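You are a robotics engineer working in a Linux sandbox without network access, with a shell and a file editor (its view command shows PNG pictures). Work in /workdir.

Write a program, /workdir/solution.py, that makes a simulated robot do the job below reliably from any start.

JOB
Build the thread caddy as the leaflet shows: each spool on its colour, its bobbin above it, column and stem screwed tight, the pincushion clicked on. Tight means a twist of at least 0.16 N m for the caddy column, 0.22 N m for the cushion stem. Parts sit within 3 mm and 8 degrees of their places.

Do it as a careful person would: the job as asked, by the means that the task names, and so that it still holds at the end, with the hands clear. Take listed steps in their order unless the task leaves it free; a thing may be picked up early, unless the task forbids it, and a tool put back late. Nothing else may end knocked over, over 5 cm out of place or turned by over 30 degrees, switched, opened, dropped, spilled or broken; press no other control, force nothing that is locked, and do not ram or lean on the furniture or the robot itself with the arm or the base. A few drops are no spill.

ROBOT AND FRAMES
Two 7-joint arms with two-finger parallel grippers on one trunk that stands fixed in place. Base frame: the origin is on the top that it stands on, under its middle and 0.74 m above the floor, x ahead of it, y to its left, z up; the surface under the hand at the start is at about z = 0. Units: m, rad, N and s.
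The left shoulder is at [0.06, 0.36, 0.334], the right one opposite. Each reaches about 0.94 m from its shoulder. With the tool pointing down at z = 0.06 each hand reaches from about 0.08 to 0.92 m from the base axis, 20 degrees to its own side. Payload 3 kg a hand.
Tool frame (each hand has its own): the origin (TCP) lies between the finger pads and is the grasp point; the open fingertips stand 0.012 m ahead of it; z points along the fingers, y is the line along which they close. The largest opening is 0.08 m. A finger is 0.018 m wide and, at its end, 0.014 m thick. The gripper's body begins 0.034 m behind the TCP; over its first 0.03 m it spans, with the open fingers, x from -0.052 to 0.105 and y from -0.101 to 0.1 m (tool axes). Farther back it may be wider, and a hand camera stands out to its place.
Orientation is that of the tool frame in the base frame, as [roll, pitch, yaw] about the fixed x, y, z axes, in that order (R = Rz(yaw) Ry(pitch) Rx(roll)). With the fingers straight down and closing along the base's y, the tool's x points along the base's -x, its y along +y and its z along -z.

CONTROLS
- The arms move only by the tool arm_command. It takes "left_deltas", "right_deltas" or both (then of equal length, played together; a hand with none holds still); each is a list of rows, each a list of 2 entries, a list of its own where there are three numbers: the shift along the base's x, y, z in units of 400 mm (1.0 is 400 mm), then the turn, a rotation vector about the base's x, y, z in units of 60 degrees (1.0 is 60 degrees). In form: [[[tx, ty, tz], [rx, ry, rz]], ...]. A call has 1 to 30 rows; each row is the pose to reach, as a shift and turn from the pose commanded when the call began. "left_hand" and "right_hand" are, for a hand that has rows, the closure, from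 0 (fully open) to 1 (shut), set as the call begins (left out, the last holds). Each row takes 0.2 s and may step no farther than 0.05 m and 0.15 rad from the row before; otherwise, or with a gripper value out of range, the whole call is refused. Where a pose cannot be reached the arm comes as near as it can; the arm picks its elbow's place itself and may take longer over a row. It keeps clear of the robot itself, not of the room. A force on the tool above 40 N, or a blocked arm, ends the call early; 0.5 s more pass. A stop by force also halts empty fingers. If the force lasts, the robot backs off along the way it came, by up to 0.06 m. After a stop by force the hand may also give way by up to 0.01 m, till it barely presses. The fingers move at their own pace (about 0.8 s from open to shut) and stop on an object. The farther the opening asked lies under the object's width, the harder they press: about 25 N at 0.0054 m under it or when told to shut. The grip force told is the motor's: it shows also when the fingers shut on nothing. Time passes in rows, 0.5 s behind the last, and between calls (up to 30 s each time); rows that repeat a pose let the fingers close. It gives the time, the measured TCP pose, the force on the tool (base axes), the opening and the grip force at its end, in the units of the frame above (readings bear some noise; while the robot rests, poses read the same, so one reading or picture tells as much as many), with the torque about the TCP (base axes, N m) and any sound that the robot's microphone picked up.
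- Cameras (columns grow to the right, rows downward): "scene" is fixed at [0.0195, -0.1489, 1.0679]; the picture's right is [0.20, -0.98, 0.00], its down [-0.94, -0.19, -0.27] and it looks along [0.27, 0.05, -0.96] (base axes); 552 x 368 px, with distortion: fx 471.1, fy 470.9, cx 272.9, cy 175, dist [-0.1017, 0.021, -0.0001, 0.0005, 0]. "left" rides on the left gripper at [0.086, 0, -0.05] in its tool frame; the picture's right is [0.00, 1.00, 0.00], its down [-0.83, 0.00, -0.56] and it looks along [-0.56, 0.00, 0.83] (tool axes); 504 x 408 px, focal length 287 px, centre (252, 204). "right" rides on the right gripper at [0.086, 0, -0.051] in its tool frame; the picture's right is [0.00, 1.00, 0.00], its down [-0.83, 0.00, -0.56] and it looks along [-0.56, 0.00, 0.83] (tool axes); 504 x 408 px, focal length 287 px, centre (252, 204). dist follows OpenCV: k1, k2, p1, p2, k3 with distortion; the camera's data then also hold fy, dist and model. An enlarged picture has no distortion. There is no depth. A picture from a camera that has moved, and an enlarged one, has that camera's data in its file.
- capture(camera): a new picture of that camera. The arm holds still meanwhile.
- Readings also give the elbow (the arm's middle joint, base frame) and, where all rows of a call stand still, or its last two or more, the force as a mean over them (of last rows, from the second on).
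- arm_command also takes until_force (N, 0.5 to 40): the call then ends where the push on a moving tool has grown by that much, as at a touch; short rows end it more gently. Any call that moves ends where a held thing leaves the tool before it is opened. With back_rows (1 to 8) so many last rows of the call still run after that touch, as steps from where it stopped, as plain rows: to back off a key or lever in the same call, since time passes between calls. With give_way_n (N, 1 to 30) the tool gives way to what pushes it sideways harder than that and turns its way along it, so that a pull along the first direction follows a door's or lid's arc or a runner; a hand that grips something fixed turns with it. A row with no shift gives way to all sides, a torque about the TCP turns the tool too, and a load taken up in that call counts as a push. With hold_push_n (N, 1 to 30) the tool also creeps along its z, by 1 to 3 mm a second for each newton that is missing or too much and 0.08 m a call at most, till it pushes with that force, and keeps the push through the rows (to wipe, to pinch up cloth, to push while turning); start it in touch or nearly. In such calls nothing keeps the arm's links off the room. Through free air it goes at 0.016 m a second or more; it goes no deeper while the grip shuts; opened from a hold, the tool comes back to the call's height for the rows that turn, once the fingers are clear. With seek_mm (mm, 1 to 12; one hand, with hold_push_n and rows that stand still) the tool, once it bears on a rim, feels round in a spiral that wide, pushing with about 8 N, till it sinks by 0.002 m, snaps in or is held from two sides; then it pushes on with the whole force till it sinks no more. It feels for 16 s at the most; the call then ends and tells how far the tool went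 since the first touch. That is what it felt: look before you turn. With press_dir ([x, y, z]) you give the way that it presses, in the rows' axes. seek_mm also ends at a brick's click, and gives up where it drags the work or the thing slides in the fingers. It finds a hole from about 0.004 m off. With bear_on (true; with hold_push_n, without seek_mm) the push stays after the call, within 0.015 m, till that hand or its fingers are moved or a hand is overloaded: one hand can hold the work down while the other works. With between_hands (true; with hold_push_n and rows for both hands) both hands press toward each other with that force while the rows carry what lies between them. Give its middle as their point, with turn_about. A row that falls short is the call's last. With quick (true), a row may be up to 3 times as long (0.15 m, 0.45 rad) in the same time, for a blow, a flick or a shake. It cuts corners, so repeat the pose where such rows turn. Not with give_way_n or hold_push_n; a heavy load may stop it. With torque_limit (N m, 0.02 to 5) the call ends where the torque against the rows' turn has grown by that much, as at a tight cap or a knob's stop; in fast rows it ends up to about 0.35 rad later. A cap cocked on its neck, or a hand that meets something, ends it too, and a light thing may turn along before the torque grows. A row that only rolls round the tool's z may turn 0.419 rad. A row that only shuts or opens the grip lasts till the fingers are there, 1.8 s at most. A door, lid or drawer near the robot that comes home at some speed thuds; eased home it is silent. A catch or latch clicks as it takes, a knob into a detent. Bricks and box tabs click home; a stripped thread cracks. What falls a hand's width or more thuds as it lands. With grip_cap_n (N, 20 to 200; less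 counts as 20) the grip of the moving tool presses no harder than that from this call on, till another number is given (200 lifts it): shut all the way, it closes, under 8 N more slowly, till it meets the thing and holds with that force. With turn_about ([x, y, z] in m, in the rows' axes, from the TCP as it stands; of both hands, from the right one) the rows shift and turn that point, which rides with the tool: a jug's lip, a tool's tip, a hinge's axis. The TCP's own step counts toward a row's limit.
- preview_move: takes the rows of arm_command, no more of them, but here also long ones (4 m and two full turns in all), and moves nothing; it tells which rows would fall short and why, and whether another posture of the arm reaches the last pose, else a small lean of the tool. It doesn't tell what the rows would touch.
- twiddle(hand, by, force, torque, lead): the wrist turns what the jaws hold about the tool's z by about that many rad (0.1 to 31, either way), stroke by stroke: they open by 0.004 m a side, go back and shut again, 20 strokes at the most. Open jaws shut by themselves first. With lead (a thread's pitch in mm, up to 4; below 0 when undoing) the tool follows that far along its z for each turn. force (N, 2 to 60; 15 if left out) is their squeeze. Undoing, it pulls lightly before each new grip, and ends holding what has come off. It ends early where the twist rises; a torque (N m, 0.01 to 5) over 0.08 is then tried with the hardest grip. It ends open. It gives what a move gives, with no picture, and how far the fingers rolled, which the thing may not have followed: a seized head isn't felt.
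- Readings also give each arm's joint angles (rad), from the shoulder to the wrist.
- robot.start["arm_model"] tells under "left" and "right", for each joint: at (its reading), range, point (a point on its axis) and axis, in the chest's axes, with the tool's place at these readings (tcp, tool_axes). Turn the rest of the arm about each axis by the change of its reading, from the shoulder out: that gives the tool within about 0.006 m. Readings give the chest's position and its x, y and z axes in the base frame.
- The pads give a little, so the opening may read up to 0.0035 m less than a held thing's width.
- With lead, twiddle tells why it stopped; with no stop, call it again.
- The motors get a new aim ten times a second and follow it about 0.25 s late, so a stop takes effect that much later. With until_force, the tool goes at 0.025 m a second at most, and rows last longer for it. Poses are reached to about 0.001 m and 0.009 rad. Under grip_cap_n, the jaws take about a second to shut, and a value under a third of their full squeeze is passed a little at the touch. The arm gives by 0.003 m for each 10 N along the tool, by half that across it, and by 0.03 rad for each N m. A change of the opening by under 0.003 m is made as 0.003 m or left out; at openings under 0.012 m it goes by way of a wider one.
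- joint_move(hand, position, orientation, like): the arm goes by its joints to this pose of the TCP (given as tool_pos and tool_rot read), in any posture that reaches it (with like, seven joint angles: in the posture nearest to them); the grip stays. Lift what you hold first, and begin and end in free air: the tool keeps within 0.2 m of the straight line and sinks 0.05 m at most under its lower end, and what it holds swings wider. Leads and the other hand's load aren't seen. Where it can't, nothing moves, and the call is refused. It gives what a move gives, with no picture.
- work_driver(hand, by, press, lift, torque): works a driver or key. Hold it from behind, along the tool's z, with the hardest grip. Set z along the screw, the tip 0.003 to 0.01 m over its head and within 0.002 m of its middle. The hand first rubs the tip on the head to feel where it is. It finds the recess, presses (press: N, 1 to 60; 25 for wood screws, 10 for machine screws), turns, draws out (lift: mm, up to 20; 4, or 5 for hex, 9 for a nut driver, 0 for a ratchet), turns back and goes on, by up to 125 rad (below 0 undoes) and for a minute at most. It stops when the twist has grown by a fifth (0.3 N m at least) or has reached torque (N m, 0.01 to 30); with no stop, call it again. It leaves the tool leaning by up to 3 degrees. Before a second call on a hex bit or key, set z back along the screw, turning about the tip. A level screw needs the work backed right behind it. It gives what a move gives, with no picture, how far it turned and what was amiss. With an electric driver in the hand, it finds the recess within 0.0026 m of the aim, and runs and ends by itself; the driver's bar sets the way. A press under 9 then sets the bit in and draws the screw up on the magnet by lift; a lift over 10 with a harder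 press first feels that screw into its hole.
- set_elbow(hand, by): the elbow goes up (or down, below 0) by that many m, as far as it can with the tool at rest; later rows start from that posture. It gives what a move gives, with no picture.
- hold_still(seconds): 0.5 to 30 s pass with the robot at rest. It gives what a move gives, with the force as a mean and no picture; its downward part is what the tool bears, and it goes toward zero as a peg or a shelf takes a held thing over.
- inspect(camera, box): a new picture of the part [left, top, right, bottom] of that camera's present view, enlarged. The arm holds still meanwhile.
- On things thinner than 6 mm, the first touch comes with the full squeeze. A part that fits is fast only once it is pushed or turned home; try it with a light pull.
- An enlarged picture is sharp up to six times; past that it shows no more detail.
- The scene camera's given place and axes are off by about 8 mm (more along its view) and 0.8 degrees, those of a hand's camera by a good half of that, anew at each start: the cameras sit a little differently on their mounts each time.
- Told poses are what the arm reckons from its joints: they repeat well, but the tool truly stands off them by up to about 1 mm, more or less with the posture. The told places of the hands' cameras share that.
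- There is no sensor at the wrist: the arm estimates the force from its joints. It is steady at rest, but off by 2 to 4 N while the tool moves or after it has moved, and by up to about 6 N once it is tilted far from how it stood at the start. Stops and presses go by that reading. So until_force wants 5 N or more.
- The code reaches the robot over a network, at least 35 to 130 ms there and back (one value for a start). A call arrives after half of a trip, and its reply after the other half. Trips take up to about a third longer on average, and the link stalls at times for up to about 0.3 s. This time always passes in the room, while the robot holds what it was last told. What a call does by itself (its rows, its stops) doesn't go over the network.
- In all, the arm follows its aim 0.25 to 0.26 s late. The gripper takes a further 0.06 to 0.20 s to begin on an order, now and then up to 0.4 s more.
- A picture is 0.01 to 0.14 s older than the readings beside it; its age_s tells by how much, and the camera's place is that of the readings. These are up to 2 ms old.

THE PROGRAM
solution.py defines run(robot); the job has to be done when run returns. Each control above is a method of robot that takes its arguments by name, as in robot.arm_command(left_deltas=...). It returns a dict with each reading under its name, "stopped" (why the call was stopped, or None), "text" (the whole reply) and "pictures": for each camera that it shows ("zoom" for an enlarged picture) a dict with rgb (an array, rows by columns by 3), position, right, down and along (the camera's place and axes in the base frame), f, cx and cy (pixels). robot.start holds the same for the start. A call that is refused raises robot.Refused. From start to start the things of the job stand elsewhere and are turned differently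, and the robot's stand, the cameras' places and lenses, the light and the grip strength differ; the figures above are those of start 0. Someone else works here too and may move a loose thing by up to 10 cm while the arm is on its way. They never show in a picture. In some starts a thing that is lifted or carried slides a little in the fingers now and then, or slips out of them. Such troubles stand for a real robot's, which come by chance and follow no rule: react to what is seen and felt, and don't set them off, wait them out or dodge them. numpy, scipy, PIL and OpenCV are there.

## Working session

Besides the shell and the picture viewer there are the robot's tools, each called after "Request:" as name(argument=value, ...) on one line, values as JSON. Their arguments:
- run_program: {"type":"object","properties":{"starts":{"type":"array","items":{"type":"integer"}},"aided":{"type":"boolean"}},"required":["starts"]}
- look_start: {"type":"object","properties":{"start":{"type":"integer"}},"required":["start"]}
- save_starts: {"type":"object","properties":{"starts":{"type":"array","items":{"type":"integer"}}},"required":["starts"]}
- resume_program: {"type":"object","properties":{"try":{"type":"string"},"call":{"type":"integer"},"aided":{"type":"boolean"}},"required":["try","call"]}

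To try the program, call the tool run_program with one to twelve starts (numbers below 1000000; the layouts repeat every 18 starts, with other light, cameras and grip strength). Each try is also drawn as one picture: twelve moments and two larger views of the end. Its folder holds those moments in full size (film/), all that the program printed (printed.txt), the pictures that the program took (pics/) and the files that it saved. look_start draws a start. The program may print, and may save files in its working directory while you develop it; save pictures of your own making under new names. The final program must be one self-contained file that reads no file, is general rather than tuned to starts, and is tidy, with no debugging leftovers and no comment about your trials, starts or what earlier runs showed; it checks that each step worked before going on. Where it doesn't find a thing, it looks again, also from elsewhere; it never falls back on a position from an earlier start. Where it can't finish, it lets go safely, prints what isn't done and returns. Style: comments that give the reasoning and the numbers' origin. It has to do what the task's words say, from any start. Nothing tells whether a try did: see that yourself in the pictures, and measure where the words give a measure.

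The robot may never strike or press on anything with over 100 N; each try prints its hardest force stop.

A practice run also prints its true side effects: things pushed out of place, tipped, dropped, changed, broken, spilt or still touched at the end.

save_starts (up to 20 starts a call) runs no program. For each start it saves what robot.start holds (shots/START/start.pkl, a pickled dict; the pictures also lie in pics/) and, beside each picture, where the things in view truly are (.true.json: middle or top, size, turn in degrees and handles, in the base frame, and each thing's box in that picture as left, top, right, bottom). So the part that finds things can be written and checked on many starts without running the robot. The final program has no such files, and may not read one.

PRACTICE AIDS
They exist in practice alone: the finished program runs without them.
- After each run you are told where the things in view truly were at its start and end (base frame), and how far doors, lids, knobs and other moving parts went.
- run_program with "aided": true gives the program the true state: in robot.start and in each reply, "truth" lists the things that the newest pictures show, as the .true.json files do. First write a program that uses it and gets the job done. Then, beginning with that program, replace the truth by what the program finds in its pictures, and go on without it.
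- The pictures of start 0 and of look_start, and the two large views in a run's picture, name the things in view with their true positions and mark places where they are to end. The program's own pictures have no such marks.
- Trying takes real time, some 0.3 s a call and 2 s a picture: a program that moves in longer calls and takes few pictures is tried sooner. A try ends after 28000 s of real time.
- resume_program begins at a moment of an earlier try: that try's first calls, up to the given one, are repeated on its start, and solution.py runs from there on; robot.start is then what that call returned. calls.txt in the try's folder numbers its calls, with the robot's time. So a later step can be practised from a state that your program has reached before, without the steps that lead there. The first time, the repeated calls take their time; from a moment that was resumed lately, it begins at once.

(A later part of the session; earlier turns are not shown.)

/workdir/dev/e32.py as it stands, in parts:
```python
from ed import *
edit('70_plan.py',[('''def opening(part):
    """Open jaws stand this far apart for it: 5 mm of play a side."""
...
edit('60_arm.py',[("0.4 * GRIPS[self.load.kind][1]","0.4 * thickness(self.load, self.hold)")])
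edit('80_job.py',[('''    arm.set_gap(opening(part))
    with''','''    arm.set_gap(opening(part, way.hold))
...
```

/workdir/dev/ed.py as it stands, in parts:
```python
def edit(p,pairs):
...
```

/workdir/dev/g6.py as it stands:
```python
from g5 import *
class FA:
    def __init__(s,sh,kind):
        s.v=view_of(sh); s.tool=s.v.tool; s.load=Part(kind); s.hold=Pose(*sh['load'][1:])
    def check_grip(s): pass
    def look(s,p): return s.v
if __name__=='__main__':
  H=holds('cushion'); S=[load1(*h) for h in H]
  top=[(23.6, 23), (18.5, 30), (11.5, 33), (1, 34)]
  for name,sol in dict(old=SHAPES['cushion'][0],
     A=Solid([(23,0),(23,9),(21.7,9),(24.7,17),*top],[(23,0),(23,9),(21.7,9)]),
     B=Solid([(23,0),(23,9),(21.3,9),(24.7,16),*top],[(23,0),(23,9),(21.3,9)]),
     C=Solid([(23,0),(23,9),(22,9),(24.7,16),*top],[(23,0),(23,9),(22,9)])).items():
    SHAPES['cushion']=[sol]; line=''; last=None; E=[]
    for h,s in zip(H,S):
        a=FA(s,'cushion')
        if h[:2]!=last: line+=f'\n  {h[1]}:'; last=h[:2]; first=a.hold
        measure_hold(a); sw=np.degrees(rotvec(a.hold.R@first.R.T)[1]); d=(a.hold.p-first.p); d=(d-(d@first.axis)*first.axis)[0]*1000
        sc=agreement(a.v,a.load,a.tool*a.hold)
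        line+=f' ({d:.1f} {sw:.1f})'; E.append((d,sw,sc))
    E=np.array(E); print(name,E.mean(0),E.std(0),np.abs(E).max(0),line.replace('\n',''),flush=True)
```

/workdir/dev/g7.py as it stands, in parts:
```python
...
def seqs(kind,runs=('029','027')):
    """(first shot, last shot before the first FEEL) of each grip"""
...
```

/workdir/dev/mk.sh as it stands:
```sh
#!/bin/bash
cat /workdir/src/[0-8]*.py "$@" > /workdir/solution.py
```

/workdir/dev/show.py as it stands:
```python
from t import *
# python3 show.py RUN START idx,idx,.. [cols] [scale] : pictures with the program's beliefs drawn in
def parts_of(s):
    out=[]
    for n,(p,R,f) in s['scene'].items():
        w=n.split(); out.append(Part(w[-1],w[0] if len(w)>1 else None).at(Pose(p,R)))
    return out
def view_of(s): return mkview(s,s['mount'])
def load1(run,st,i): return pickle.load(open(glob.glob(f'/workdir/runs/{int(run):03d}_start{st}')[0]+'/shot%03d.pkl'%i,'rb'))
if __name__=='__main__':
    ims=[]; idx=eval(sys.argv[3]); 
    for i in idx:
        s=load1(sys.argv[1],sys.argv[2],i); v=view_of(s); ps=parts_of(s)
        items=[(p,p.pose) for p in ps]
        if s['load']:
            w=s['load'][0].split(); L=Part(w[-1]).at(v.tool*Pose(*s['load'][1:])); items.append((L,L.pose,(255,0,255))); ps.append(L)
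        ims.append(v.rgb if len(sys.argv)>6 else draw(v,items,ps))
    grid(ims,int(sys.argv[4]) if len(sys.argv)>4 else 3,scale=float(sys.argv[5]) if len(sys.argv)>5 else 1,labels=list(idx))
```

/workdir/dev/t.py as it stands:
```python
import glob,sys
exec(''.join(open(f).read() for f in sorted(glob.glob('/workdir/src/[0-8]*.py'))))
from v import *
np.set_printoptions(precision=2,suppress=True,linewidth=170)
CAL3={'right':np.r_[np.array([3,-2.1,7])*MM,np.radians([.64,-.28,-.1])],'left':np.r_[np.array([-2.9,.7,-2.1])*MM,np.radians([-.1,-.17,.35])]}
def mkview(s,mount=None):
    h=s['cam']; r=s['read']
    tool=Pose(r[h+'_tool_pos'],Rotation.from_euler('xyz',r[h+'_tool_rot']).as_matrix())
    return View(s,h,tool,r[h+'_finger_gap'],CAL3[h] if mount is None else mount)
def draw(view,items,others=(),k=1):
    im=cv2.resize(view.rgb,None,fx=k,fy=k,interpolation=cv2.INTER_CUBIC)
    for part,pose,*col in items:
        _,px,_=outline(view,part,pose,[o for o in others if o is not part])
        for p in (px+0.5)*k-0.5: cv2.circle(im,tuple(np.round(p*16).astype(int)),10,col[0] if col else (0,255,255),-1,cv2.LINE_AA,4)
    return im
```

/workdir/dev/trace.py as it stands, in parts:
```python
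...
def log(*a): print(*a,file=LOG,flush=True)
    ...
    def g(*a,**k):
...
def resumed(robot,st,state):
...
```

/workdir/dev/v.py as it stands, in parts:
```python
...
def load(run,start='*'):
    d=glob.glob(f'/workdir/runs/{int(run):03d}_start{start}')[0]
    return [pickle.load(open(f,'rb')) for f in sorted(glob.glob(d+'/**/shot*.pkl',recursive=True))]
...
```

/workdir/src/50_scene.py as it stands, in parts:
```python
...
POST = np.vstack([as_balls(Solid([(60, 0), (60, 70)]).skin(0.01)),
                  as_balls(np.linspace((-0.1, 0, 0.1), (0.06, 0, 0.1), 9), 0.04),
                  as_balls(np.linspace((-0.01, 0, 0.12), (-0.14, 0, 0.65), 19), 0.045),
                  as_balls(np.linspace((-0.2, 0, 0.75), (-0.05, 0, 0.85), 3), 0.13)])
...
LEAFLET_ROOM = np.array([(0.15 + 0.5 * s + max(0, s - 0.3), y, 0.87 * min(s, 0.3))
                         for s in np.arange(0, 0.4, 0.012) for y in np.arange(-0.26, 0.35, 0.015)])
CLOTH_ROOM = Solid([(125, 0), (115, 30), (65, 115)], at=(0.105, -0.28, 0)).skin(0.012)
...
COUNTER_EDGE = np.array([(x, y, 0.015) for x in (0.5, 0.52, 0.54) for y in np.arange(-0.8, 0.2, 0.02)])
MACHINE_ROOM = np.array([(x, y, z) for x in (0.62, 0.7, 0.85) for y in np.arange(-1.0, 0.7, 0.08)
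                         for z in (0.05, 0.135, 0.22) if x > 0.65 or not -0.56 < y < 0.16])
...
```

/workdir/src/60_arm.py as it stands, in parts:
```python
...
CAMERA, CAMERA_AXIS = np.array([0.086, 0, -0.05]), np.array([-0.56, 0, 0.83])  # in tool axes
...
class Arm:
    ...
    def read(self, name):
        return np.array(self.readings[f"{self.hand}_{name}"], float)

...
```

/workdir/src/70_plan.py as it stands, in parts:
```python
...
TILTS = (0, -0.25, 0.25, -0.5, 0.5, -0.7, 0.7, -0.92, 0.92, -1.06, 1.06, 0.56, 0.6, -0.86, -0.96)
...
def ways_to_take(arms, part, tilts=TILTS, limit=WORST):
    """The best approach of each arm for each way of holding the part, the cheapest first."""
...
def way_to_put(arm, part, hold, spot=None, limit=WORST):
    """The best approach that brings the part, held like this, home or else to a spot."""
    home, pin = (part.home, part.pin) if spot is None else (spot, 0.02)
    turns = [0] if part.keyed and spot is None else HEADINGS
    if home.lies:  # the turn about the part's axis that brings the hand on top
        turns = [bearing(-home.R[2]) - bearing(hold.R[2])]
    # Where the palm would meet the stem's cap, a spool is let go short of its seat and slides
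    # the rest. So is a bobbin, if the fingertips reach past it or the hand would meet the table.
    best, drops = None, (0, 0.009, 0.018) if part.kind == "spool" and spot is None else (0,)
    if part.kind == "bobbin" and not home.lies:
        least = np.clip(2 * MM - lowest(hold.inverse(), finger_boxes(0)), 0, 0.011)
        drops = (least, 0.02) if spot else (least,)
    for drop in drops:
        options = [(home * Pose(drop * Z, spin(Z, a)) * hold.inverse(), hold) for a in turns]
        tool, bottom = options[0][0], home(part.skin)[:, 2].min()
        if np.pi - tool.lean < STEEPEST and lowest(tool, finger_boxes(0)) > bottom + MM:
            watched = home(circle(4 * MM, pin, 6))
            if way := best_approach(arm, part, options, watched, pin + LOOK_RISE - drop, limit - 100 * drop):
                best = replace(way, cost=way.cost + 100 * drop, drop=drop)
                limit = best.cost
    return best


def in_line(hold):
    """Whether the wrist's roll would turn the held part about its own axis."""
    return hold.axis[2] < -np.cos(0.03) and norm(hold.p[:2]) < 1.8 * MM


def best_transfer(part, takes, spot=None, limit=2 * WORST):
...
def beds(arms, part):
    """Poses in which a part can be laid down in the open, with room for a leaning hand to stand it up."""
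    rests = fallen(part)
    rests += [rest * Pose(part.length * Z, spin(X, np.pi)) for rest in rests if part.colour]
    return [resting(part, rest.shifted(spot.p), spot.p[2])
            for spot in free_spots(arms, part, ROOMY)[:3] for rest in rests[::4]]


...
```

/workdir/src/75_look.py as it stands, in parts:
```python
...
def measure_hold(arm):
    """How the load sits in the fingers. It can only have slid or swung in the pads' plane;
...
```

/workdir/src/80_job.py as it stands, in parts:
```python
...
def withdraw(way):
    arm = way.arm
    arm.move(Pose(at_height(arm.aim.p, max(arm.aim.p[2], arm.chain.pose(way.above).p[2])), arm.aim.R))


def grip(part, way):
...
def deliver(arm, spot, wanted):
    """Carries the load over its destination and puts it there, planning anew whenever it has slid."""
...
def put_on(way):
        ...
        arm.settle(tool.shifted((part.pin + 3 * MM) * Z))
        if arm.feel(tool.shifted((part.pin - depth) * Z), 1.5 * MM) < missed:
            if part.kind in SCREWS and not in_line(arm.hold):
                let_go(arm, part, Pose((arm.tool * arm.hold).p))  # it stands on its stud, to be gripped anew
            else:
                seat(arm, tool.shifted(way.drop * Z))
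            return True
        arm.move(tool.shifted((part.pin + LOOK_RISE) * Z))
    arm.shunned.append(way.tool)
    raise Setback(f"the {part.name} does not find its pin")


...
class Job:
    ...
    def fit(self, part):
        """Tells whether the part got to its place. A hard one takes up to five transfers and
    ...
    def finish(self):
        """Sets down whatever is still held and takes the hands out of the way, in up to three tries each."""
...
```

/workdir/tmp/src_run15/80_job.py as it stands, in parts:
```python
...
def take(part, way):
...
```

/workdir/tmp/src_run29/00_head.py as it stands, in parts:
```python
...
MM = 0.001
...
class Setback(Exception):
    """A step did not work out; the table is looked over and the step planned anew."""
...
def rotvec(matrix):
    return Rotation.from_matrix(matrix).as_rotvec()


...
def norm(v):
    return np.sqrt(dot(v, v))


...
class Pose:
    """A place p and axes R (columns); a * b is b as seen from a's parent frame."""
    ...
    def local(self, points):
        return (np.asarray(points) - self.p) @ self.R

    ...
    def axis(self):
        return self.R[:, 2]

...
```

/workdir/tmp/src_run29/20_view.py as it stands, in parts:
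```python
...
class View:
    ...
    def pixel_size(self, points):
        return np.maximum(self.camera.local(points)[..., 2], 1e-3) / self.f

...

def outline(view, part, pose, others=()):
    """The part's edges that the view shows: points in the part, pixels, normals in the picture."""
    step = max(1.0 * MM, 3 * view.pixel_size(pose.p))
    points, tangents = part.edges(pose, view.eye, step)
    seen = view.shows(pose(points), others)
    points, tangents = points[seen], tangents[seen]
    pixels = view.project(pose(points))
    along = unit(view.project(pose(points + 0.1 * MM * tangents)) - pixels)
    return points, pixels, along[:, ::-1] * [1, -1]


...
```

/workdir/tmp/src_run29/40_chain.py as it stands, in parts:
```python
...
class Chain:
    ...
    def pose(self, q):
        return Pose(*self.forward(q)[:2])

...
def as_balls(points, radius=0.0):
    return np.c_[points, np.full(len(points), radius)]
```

```bash
cd /workdir/dev; cat trace.py; ls -t x*.py o*.py h*.py k*.py| head; grep -l "resumed(" *.py; tail -3 ../runs/029_start59/calls.txt
```

```text
# ======== dev tracing
import pickle,time,functools,traceback
np.set_printoptions(precision=2,suppress=True,linewidth=200)
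T0=time.time(); LOG=open('log.txt','w'); NSHOT=[0]; NCALL=[0]
def log(*a): print(*a,file=LOG,flush=True)
def P(p): return f"[{p.p[0]*1000:.1f} {p.p[1]*1000:.1f} {p.p[2]*1000:.1f} | ax {np.degrees(p.R[0,2]):.1f} {np.degrees(p.R[1,2]):.1f} | yaw {np.degrees(bearing(p.R[:,0])):.1f}]" if p else 'None'
def H(p): return f"[{p.p[0]*1000:.2f} {p.p[1]*1000:.2f} {p.p[2]*1000:.2f} | sw {np.degrees(np.arctan2(p.R[0,2],-p.R[2,2])):.1f} side {np.degrees(np.arcsin(p.R[1,2])):.1f}]"
_call=Arm.call
def call(self,control,**a):
    NCALL[0]+=1
    try: r=_call(self,control,**a)
    except Exception as e: log('  REFUSED',NCALL[0],control,e); raise
    if control=='preview_move':
        if 'short' in r['text']: log('  PREVIEW',r['text'])
    elif control not in('capture','inspect'):
        o={k:v for k,v in a.items() if not k.endswith('deltas') and k not in('hand','position','orientation','like','press_dir')}
        dq=np.abs(self.q-a['like']).max() if 'like' in a else 0
        log(f"  c{NCALL[0]} t{r.get('time',0):.0f} {self.hand[0]} {control[:5]} {o or ''} -> {self.tool.p*1000} gap {self.gap*1000:.1f} F{self.read('ft_force')} g{self.read('grasp_force'):.0f}",f'dq {dq:.2f}' if dq>.15 else '',(r['stopped'] or '')[:150])
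        rest=' '.join(l for l in r['text'].split('\n') if not l.startswith(('left_','right_','chest','time','left joints','right joints','stopped')) and 'head pan' not in l and 'so far' not in l)
        if rest.strip(): log('     TEXT',rest[:300])
    return r
Arm.call=call
_look=Arm.look
def look(self,points=None):
    v=_look(self,points)
    pic=dict(rgb=v.rgb,f=v.f,cx=v.centre[0]+.5,cy=v.centre[1]+.5,position=v.told.p,right=v.told.R[:,0],down=v.told.R[:,1],along=v.told.R[:,2])
    sc=self.scene
    pic.update(cam=self.hand,tag='full' if points is None else 'zoom',read={k:x for k,x in self.readings.items() if k.startswith(('left_','right_'))},mount=self.mount,truth=self.readings.get('truth'),
       scene={p.name:(p.pose.p,p.pose.R,p.fitted) for p in sc.things()},load=self.load and (self.load.name,self.hold.p,self.hold.R))
    pickle.dump(pic,open('shot%03d.pkl'%NSHOT[0],'wb')); log(f'  shot {NSHOT[0]} f {v.f:.0f}'); v.n=NSHOT[0]; NSHOT[0]+=1
    return v
Arm.look=look
def dump_state(job,name='state.pkl'):
    sc=job.scene
    pickle.dump(dict(mounts=[a.mount for a in job.arms],parts={p.name:(p.pose.p,p.pose.R,p.fitted) for p in sc.things()},trays=[(t.pose.p,t.pose.R) for t in sc.trays],fixed=sc.fixed),open(name,'wb'))
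def part_named(job,n): return next(p for p in job.scene.parts if p.name==n)
def wrapped(f,name,after,before=None):
    def g(*a,**k):
        if before: before(*a,**k)
        t=time.process_time()
        try: r=f(*a,**k)
        except Setback as e:
            if not getattr(e,'seen',0): log('  SETBACK in',name,':',e,f'(last agreement {LAST[0]:.2f})'); e.seen=1
            raise
        g.dt=time.process_time()-t
        try: after and after(r,*a,**k)
        except Exception as e: log('trace error',name,repr(e))
        return r
    return g
def traced(cls,name,after=None,before=None):
    if cls is None: globals()[name]=wrapped(globals()[name],name,after,before)
    else: setattr(cls,name,wrapped(getattr(cls,name),name,after,before))
def desc(w): 
    return f"{w.arm.hand[0]} {w.cost:.2f} hd {np.degrees(bearing(-w.tool.R[:,0])):4.0f} p {np.arcsin(-w.tool.R[2,0]):.2f} d{w.drop*1000:.0f}"
LAST=[0]
_agreement=agreement
def agreement(*a,**k): LAST[0]=_agreement(*a,**k); return LAST[0]
traced(None,'locate',lambda r,arm,part,reach: log(f'  LOCATE {LAST[0]:.2f}',part.name,P(part.pose)))
traced(None,'measure_hold',lambda r,arm: log(f'  HOLD {LAST[0]:.2f}',H(arm.hold)))
traced(None,'measure_anchor',lambda r,arm,part: log(f'  ANCHOR {LAST[0]:.2f}',P(part.anchor.pose)))
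MEAS=[None]
traced(None,'measure',lambda r,*a,**k: MEAS.__setitem__(0,r))
traced(None,'check_seat',lambda r,arm,part: log(f'  SEAT {LAST[0]:.2f}',(MEAS[0].p-part.home.p)*1000,P(part.pose)))
traced(None,'plan',lambda r,arms,part: log('  PLAN',part.name,r and (r.part.name,desc(r.take),desc(r.put),P(r.spot)),f'{plan.dt:.1f}s'))
traced(None,'destination',lambda r,*a: log('  DEST',P(r[0]),desc(r[1])))
traced(None,'lookout',lambda r,arm,start,*a: norm(r.p-start.p)>0 and log('  LOOKOUT',(r.p-start.p)*1000))
traced(Arm,'feel',lambda r,*a: log(f'  FEEL left {r*1000:.1f}'))
traced(Job,'fit',None,lambda job,part: (log('==== ',part.name),log(f'  wall {time.time()-T0:.0f} cpu {time.process_time():.0f}')))
traced(Job,'advance')
traced(None,'recognise',lambda r,v,part,h,o: log('  RECOGNISE',part.kind,h(part.middle)*1000,f'lean {np.degrees(h.lean):.0f} ->',r and (r(part.middle)*1000,f'lean {np.degrees(r.lean):.0f} brg {np.degrees(bearing(r.axis)):.0f}','%.2f'%agreement(v,part,r,o)),f'last {LAST[0]:.2f} {recognise.dt:.1f}s'))
traced(None,'look_at_pin',lambda r,arm,part: r is None and log(f'  NOT ON PIN {LAST[0]:.2f}'))
def _stock(r,job,*a):
    for p in job.scene.things():
        if not p.fitted or p.keyed: log('    ',p.name,P(p.pose))
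    log('  MISSING',[p.name for p in job.missing])
traced(Job,'survey',lambda r,job: (dump_state(job),log('MOUNTS',[a.mount*1000 for a in job.arms]),_stock(r,job)))
traced(Job,'recover',_stock,lambda job,w: log('  RECOVER'))


class Proxy:
    def __init__(s,robot,start): s._r=robot; s.start=start
    def __getattr__(s,k): return getattr(s._r,k)
def resumed(robot,st,state):
    job=Job(Proxy(robot,pickle.load(open(f'/workdir/shots/{st}/start.pkl','rb'))))
    job.arms[0].readings.update(robot.start); D=pickle.load(open(state,'rb')); sc=job.scene
    for a,m in zip(job.arms,D['mounts']): a.mount=m; a.aim=a.tool
    for p in (sc.base,*sc.parts):
        if p.name in D['parts']: x,R,p.fitted=D['parts'][p.name]; p.pose=Pose(x,R)
    sc.trays=[Part('tray').at(Pose(*x)) for x in D['trays']]; sc.fixed=D['fixed']; sc.table=sc.base.pose
    return job
o3.py
o2.py
h5.py
h4.py
h3.py
h2.py
h1.py
h0.py
orc.py
k0.py
e12.py
e13.py
e14.py
e20.py
trace.py
739 1374.0 s joint_move
740 1375.8 s joint_move
741 1378.2 s joint_move
```

```bash
cd /workdir/dev; cat > x30.py <<'E'

ONLY=[False]
_grips=grips
def grips(part,tilt):
    return [g for g in _grips(part,tilt) if not ONLY[0] or part.pose is not ONLY[0] or abs(g[1][0][1].axis[1])>.7]
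def run(robot):
    job=resumed(robot,59%18,'/workdir/runs/029_start59/state.pkl'); sc=job.scene
    sc.fixed=np.vstack([POST,as_balls(sc.base.pose(COUNTER_EDGE),.015),as_balls(sc.base.pose(MACHINE_ROOM),.15),as_balls(sc.trays[0].pose(LEAFLET_ROOM),3*MM),as_balls(sc.trays[1].pose(CLOTH_ROOM),3*MM)])
    s=pickle.load(open('/workdir/runs/029_start59/shot176.pkl','rb'))
    for p in (sc.base,*sc.parts): x,R,p.fitted=s['scene'][p.name]; p.pose=Pose(x,R)
    for part in sc.parts:
        if part.fitted: continue
        if part.colour and not part.pose.lies:
          try:
            log('#### staging',part.name)
            takes=ways_to_take(job.arms,part,TILTS[3:11])
            T=next(filter(None,(best_transfer(part,takes,b) for b in beds(job.arms,part))),None)
            if T:
                grip(part,T.take); withdraw(T.take); deliver(T.take.arm,T.spot,part)
                ONLY[0]=part.pose
            else: log('no staging')
          except Setback as e: print('staging',e); job.troubled=True
        if not job.fit(part): break
    job.finish(); print([p.name for p in sc.parts if not p.fitted])
E
./mk.sh trace.py x30.py
```

```text
(no output)
```

Request:
resume_program(try="029_start59", call=741)

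```text
start 59: the program ran to its end; ended at 1925 s after 476 calls; force stops 0; side effects: none; picture: runs/030_start59/film.png
truly, at the start (base frame, m): caddy tier middle [0.389, -0.233, 0.043], turned -104.0 degrees; silk spool middle [0.297, -0.203, 0.029], turned 137.0 degrees; silk bobbin middle [0.28, 0.316, 0.01], turned -92.0 degrees; silk spool middle [0.453, 0.259, 0.029], turned -92.0 degrees; silk bobbin middle [0.32, -0.09, 0.01], turned -151.0 degrees; silk spool middle [0.384, 0.415, 0.029], turned -92.0 degrees; silk spool middle [0.378, 0.259, 0.029], turned -92.0 degrees; silk bobbin middle [0.279, -0.08, 0.01], turned -104.0 degrees; silk spool middle [0.39, -0.108, 0.029], turned -104.0 degrees; silk bobbin middle [0.259, 0.376, 0.01], turned -5.0 degrees; silk spool middle [0.381, 0.337, 0.029], turned -92.0 degrees; silk bobbin middle [0.282, -0.127, 0.01], turned 51.0 degrees; silk spool middle [0.301, 0.4, 0.029], turned 98.0 degrees; silk bobbin middle [0.278, 0.261, 0.01], turned -92.0 degrees; silk spool middle [0.329, 0.272, 0.029], turned 23.0 degrees; silk bobbin middle [0.32, 0.334, 0.01], turned 8.0 degrees
truly, at the end (base frame, m): caddy tier middle [0.311, 0.079, 0.149], turned -91.0 degrees; silk spool middle [0.257, 0.081, 0.047], turned 146.0 degrees; silk bobbin middle [0.258, 0.082, 0.078], turned -63.0 degrees; silk spool middle [0.292, 0.03, 0.047], turned 155.0 degrees; silk spool middle [0.352, 0.047, 0.047], turned 5.0 degrees; silk spool middle [0.355, 0.109, 0.047], turned 136.0 degrees; silk bobbin middle [0.355, 0.109, 0.078], turned -38.0 degrees; silk spool middle [0.297, 0.13, 0.047], turned -166.0 degrees; silk bobbin middle [0.296, 0.13, 0.078], turned 71.0 degrees; silk spool middle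 [0.381, 0.337, 0.029], turned -92.0 degrees; silk bobbin middle [0.282, -0.127, 0.01], turned 51.0 degrees; silk spool middle [0.47, -0.025, 0.025], turned 145.0 degrees; silk bobbin middle [0.278, 0.261, 0.01], turned -92.0 degrees; silk spool middle [0.334, 0.117, 0.145], turned -9.0 degrees; silk bobbin middle [0.32, 0.334, 0.01], turned 8.0 degrees; caddy column middle [0.311, 0.079, 0.083], turned 79.0 degrees
purple spool: the purple spool does not find its pin
purple spool: the purple spool does not find its pin
purple spool: the purple spool does not find its pin
purple spool: the purple spool does not find its pin
purple spool: the purple spool does not find its pin
['purple spool', 'blue spool', 'pink bobbin', 'purple bobbin', 'blue bobbin', 'cushion']
```

```bash
cd /workdir/dev; grep -v " joint \|^     [a-z]" ../runs/030_start59/log.txt | cut -c1-150 | head -90; grep -E "FEEL|DEST|SETB" ../runs/030_start59/log.txt | tr '\n' ' ' | sed 's/  FEEL left//g'; OMP_NUM_THREADS=1 python show.py 30 59 "[1,2,3,4,5,6]" 3 1.2
```

```text
====  purple spool
  wall 2677 cpu 2
  PLAN purple spool ('purple spool', 'r 1.23 hd  105 p 0.60 d0', 'r 2.39 hd  -61 p -0.97 d0', 'None') 4.0s
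  c1 t1384 r arm_c {'right_hand': 0.5125} -> [ 247.  -791.   712.9] gap 38.9 F[-1.7  1.7 -1.5] g0  
  shot 0 f 581
  LOCATE 0.86 purple spool [667.3 4.1 14.9 | ax 13.8 -55.6 | yaw 103.4]
  c8 t1397 r arm_c {'until_force': 7} -> [673.7 -19.8  54.9] gap 38.9 F[ 1.3  0.6 -0.7] g0  
  FEEL left 0.7
  shot 1 f 434
  LOCATE 0.88 purple spool [667.1 4.3 15.2 | ax 13.8 -55.6 | yaw 103.4]
  c10 t1398 r arm_c  -> [673.8 -19.9  47. ] gap 38.9 F[ 1.5  0.3 -1. ] g0  
  c11 t1399 r arm_c  -> [673.7 -20.1  46.8] gap 38.9 F[ 1.6  0.4 -0.8] g0  
  c12 t1400 r arm_c  -> [673.7 -20.1  46.9] gap 38.9 F[ 1.5  0.2 -0.9] g0  
  c13 t1401 r arm_c  -> [672.5 -19.9  46.5] gap 38.9 F[ 0.1  1.4 -2.1] g0  
  c14 t1403 r arm_c {'until_force': 7} -> [672.6 -20.   18.8] gap 38.9 F[-0.8  0.7 -0.8] g0  
  FEEL left 0.1
  c15 t1404 r arm_c {'right_hand': 1.0} -> [672.5 -20.1  18.8] gap 28.3 F[-1.1  0.7 -0.6] g32  
  c16 t1405 r arm_c  -> [672.6 -20.1 118.2] gap 28.3 F[ 0.8  1.  -0.7] g33  
  shot 2 f 425
  HOLD 0.77 [-14.02 -0.37 21.78 | sw 47.9 side 0.2]
  DEST None r 1.98 hd  -51 p -0.84 d0
  shot 3 f 432
  HOLD 0.94 [-13.65 -0.12 21.44 | sw 47.9 side 0.3]
  LOOKOUT [40.  0.  0.]
  c24 t1415 r arm_c  -> [376.6  34.3 238.1] gap 28.3 F[-0.4 -0.3 -0.9] g33  
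  shot 4 f 429
  HOLD 0.96 [-13.84 -0.14 21.19 | sw 48.5 side 0.3]
  shot 5 f 774
  ANCHOR 0.82 [310.7 79.6 109.9 | ax 0.0 0.0 | yaw -1.3]
  c27 t1418 r arm_c  -> [337.2  34.8 237.7] gap 28.3 F[ 2.1  1.4 -1.7] g32  
  c29 t1419 r arm_c  -> [337.   35.2 215.8] gap 28.3 F[ 0.9  0.3 -1.5] g33  
  c30 t1420 r arm_c  -> [336.8  35.2 215.9] gap 28.3 F[ 0.9  0.4 -1.7] g33  
  c31 t1421 r arm_c {'until_force': 7} -> [337.   34.8 214.3] gap 28.3 F[-0.1  0.8 -0.6] g34  stopped in row 5 (right hand): the force on the tool cha
  c32 t1422 r arm_c {'until_force': 7} -> [337.3  34.7 214.3] gap 28.3 F[ 0.1  0.5 -0.7] g33  stopped in row 3 (right hand): the force on the tool cha
  FEEL left 10.0
  c33 t1423 r arm_c  -> [336.   34.5 236.6] gap 28.3 F[ 0.3  0.8 -1.8] g34  
  LOOKOUT [40.  0.  0.]
  c35 t1425 r arm_c  -> [376.6  34.8 236.7] gap 28.3 F[-0.4  1.6 -1. ] g33  
  shot 6 f 429
  HOLD 0.96 [-13.94 -0.18 21.32 | sw 48.5 side 0.3]
  shot 7 f 770
  ANCHOR 0.81 [310.7 79.6 109.7 | ax 0.0 0.0 | yaw -1.3]
  c38 t1427 r arm_c  -> [336.3  34.2 237.4] gap 28.3 F[1.4 1.3 0.5] g33  
  c40 t1428 r arm_c  -> [337.2  34.5 214.6] gap 28.3 F[ 1.6  0.5 -0.3] g33  
  c41 t1429 r arm_c  -> [336.4  35.  215.5] gap 28.3 F[ 1.5  0.2 -1.5] g33  
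  c42 t1431 r arm_c {'until_force': 7} -> [337.   34.8 214.2] gap 28.3 F[ 1.6  1.1 -0.7] g33  stopped in row 5 (right hand): the force on the tool cha
  FEEL left 9.9
  c43 t1432 r arm_c  -> [336.2  34.9 237.3] gap 28.3 F[ 1.   1.  -2.4] g33  
  LOOKOUT [40.  0.  0.]
  c45 t1434 r arm_c  -> [376.4  35.  237.1] gap 28.3 F[-0.2  0.7 -2.8] g32  
  shot 8 f 429
  HOLD 0.96 [-14.06 -0.26 21.32 | sw 48.5 side 0.3]
  shot 9 f 770
  ANCHOR 0.82 [310.7 79.6 109.7 | ax 0.0 0.0 | yaw -1.3]
  c48 t1437 r arm_c  -> [336.8  34.7 236.3] gap 28.3 F[ 1.7  0.4 -3.2] g33  
  c50 t1438 r arm_c  -> [336.8  35.4 214.8] gap 28.3 F[0.2 0.1 0. ] g33  
  c51 t1439 r arm_c  -> [336.9  35.2 214.9] gap 28.3 F[0.2 0.2 0. ] g33  
  c52 t1439 r arm_c  -> [338.4  34.8 214.8] gap 28.3 F[ 0.6  0.7 -1.3] g33  
  c53 t1441 r arm_c {'until_force': 7} -> [338.7  34.8 214.3] gap 28.3 F[ 0.6 -0.1 -0.9] g33  stopped in row 4 (right hand): the force on the tool cha
  FEEL left 9.9
  c54 t1442 r arm_c  -> [338.3  35.  236.8] gap 28.3 F[ 1.   0.6 -1.4] g33  
  LOOKOUT [40.  0.  0.]
  c56 t1443 r arm_c  -> [376.9  34.8 237. ] gap 28.3 F[-1.   1.4 -1.9] g33  
  shot 10 f 430
  HOLD 0.96 [-14.11 -0.18 21.43 | sw 48.6 side 0.3]
  shot 11 f 774
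  ANCHOR 0.81 [310.6 79.6 109.7 | ax 0.0 0.0 | yaw -1.3]
  c59 t1446 r arm_c  -> [335.1  35.  237.4] gap 28.3 F[ 2.3  0.5 -1.2] g33  
  c61 t1447 r arm_c  -> [335.3  34.8 215. ] gap 28.3 F[ 0.4  1.2 -0.6] g33  
  c62 t1448 r arm_c {'until_force': 7} -> [335.5  34.7 214. ] gap 28.3 F[ 0.8  1.8 -0.4] g33  stopped in row 5 (right hand): the force on the tool cha
  FEEL left 9.6
  c63 t1449 r arm_c  -> [334.7  34.7 237.4] gap 28.3 F[ 0.2 -1.1 -1.1] g33  
  LOOKOUT [40.  0.  0.]
  c65 t1450 r arm_c  -> [376.8  34.7 236.9] gap 28.3 F[-0.6  0.6 -2.1] g33  
  shot 12 f 430
  HOLD 0.96 [-13.93 -0.13 21.04 | sw 48.6 side 0.3]
  shot 13 f 774
  ANCHOR 0.81 [310.6 79.5 109.7 | ax 0.0 0.0 | yaw -1.3]
  c68 t1453 r arm_c  -> [337.   36.3 237. ] gap 28.3 F[ 0.6 -0.5 -0.8] g33  
  c70 t1454 r arm_c  -> [336.7  35.7 215. ] gap 28.3 F[ 0.9 -0.3 -0.8] g33  
  c71 t1455 r arm_c  -> [336.5  37.4 215.2] gap 28.3 F[ 0.4 -0.6 -0.4] g33  
  c72 t1456 r arm_c  -> [336.3  36.2 214.9] gap 28.3 F[ 0.9  0.5 -0.8] g33  
  c73 t1457 r arm_c {'until_force': 7} -> [336.5  36.5 214. ] gap 28.3 F[0.7 0.8 0.6] g34  stopped in row 4 (right hand): the force on the tool change
  FEEL left 9.9
  c74 t1458 r arm_c  -> [336.   36.4 236.6] gap 28.3 F[ 1.8 -0.8 -2.3] g33  
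  LOOKOUT [40.  0.  0.]
  c76 t1460 r arm_c  -> [376.7  34.8 236.8] gap 28.3 F[-0.7 -0.4 -2.3] g33  
  shot 14 f 427
  HOLD 0.97 [-13.99 -0.19 21.07 | sw 48.5 side 0.2]
  shot 15 f 774
 0.7  0.1   DEST None r 1.98 hd  -51 p -0.84 d0  10.0  9.9  9.9  9.6  9.9  10.2   SETBACK in advance : the purple spool does not find its pin (last agreement 0.82)   DEST None r 2.63 hd  -81 p -0.85 d0  9.7  9.4  9.7  9.4  9.3  9.4   SETBACK in advance : the purple spool does not find its pin (last agreement 0.83)   DEST None r 2.84 hd  -31 p -0.83 d0  10.7  10.7  11.0  10.9  10.8  11.1   SETBACK in advance : the purple spool does not find its pin (last agreement 0.81)   DEST None r 3.92 hd  -61 p -0.83 d0  10.6  10.2  10.5  10.0  9.8  10.8   SETBACK in advance : the purple spool does not find its pin (last agreement 0.85)   DEST None r 4.22 hd  -21 p -0.83 d0  11.2  11.3  11.4  10.8  11.1  11.5   SETBACK in advance : the purple spool does not find its pin (last agreement 0.80)   DEST [461.3 -16.6 0.0 | ax 0.0 0.0 | yaw 0.0] r 1.50 hd  -49 p -0.81 d0  0.1  3.7 
```

View /workdir/tmp/a.png

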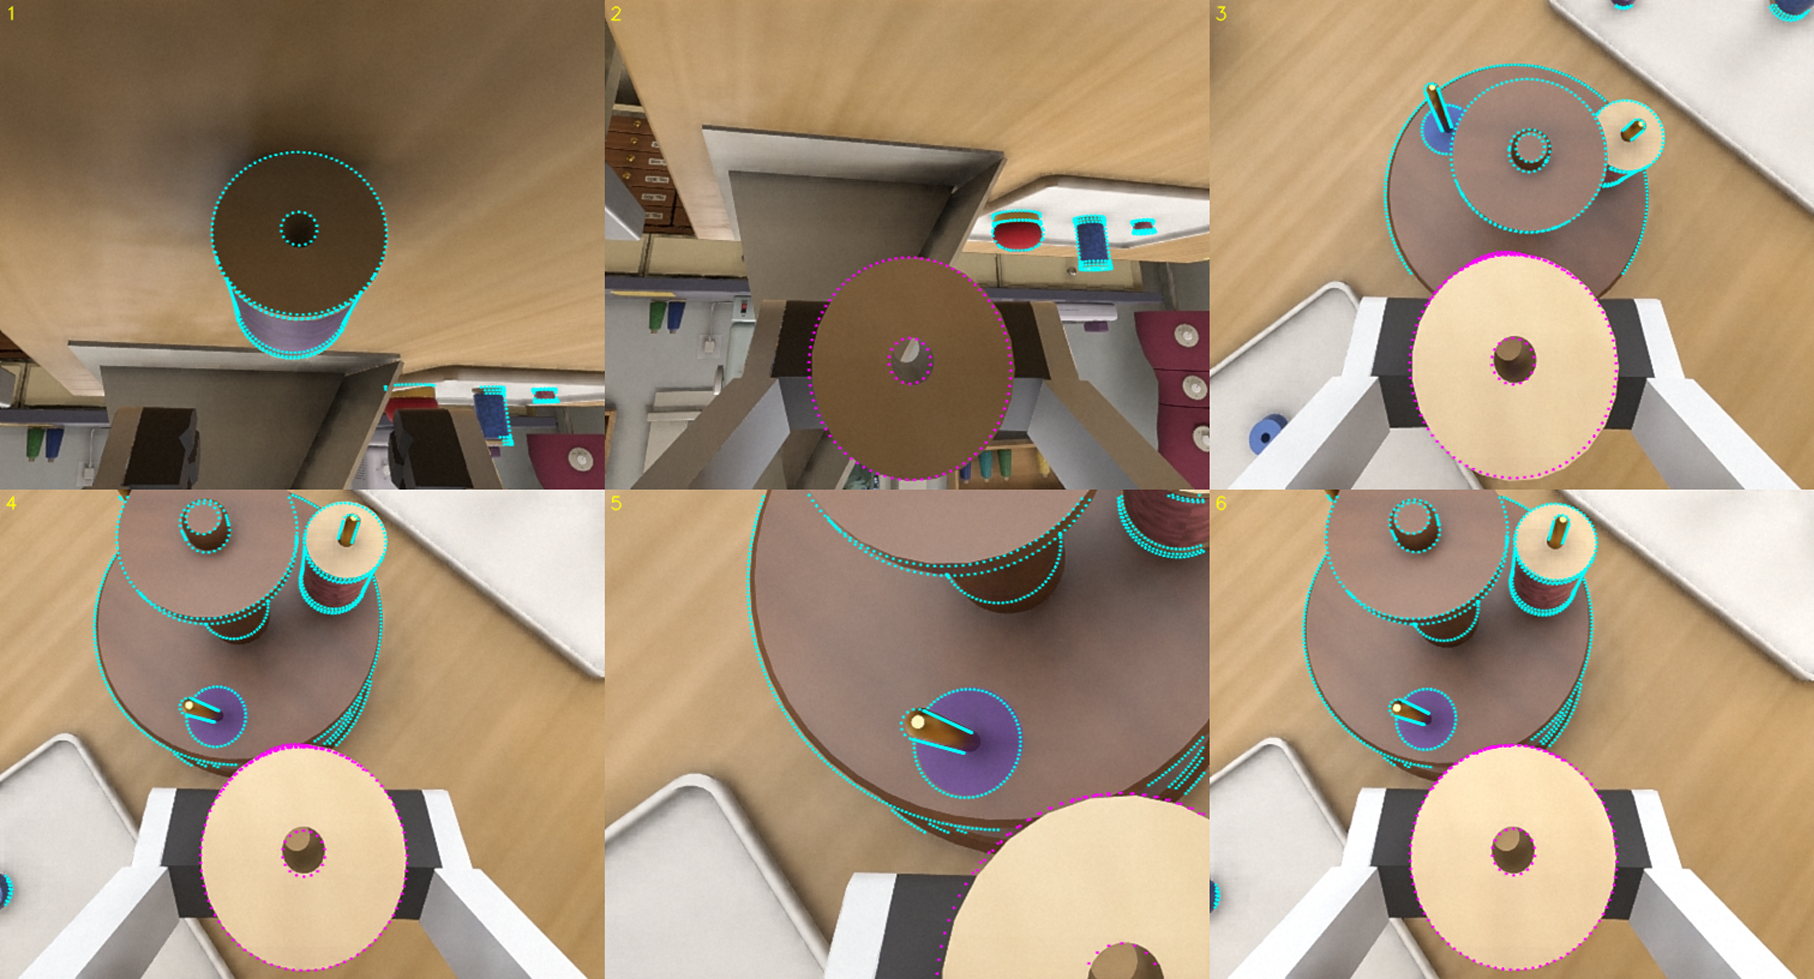

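```bash
cd /workdir/dev; cat > e33.py <<'E'
from ed import *
edit('80_job.py',[('''    arm.shunned.append(way.tool)
    raise Setback(f"the {part.name} does not find''','''    arm.shunned.append(way.tool)
    deliver(arm, None, None)  # it may not sit in the fingers as it seems to, so it is set down for a new grip
    raise Setback(f"the {part.name} does not find''')])
edit('70_plan.py',[('''    home, pin = (part.home, part.pin) if spot is None else (spot, 0.02)
''','''    if spot is None and end_on(hold):
        return None
    home, pin = (part.home, part.pin) if spot is None else (spot, 0.02)
'''),('''def in_line(hold):''','''def end_on(hold):
    """Whether the camera looks along the held part's axis. The near end then hides how the part leans."""
    return norm(hold.local(CAMERA)[:2]) < 0.025


def in_line(hold):''')])
E
python e33.py; cat > g9.py <<'E'
from g7 import *
import g6,t
def trial():
    first=Pose(*load1(30,59,2)['load'][1:]); out=[]
    for i in (2,3,4,6,8,10):
        a=FA(load1(30,59,i),'spool'); a.hold=first; t0=time.process_time(); measure_hold(a)
        out.append('%.1f %s'%(np.degrees(rotvec(a.hold.R@first.R.T)[1]),(a.hold.p-first.p)*1000))
    print(out,time.process_time()-t0)
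import time
trial()
src=open('/workdir/src/20_view.py').read().replace("step = max(1.0 * MM, 3 * view.pixel_size(pose.p))","step = 3 * view.pixel_size(pose(np.outer((0, part.length), Z))).min()")
exec(src[src.index('def outline'):src.index('def agreement')],t.__dict__)
trial()
for k in ('spool','bobbin','stem','column','cushion'):
    for key,s0,s in seqs(k):
        h=Pose(*s0['load'][1:]); d=norm(h.local(CAMERA)[:2])
        if d<.045: print(key,s0['load'][0],'%.0f'%(d*1000),'drift %.1f'%np.degrees(rotvec(s['load'][2]@h.R.T)[1]))
E
OMP_NUM_THREADS=1 timeout 500 python g9.py
```

```text
['7.7 [4.58 0.43 4.68]', '7.6 [4.92 0.66 4.33]', '0.4 [0.76 0.69 0.09]', '0.5 [0.66 0.67 0.23]', '0.5 [0.52 0.6  0.2 ]', '7.6 [4.89 0.59 4.66]'] 0.13279234900000003
['1.0 [0.61 0.42 0.53]', '0.2 [ 0.49  0.7  -0.19]', '0.3 [0.71 0.69 0.03]', '0.4 [0.61 0.67 0.16]', '0.4 [0.48 0.6  0.16]', '0.1 [0.35 0.65 0.14]'] 0.17773399199999984
(29, 65, 151) purple spool 34 drift -0.2
(27, 40, 263) blue spool 1 drift 7.7
(29, 55, 80) teal bobbin 15 drift -1.2
(29, 58, 192) pink bobbin 9 drift 1.7
(29, 58, 199) purple bobbin 14 drift -0.9
(29, 62, 80) teal bobbin 9 drift -1.5
(29, 63, 80) yellow bobbin 8 drift 3.6
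(29, 65, 76) teal bobbin 33 drift 0.1
(29, 69, 63) teal bobbin 32 drift -0.5
(27, 36, 90) yellow bobbin 8 drift -1.8
(27, 38, 78) yellow bobbin 8 drift 1.2
(27, 40, 284) pink bobbin 8 drift -3.9
(27, 40, 291) purple bobbin 8 drift -0.2
(27, 42, 75) teal bobbin 14 drift -1.3
(27, 42, 194) pink bobbin 8 drift -12.6
(27, 43, 115) red bobbin 33 drift 0.0
(27, 43, 165) pink bobbin 8 drift -8.5
(27, 43, 172) purple bobbin 8 drift 2.7
(27, 45, 81) yellow bobbin 8 drift -1.7
(27, 46, 98) red bobbin 32 drift -0.8
(27, 46, 148) pink bobbin 28 drift -0.3
(27, 46, 155) purple bobbin 33 drift -0.2
(29, 65, 134) stem 21 drift 0.5
(29, 58, 20) column 34 drift 0.4
(27, 40, 20) column 34 drift 0.8
(27, 43, 20) column 34 drift 0.4
```

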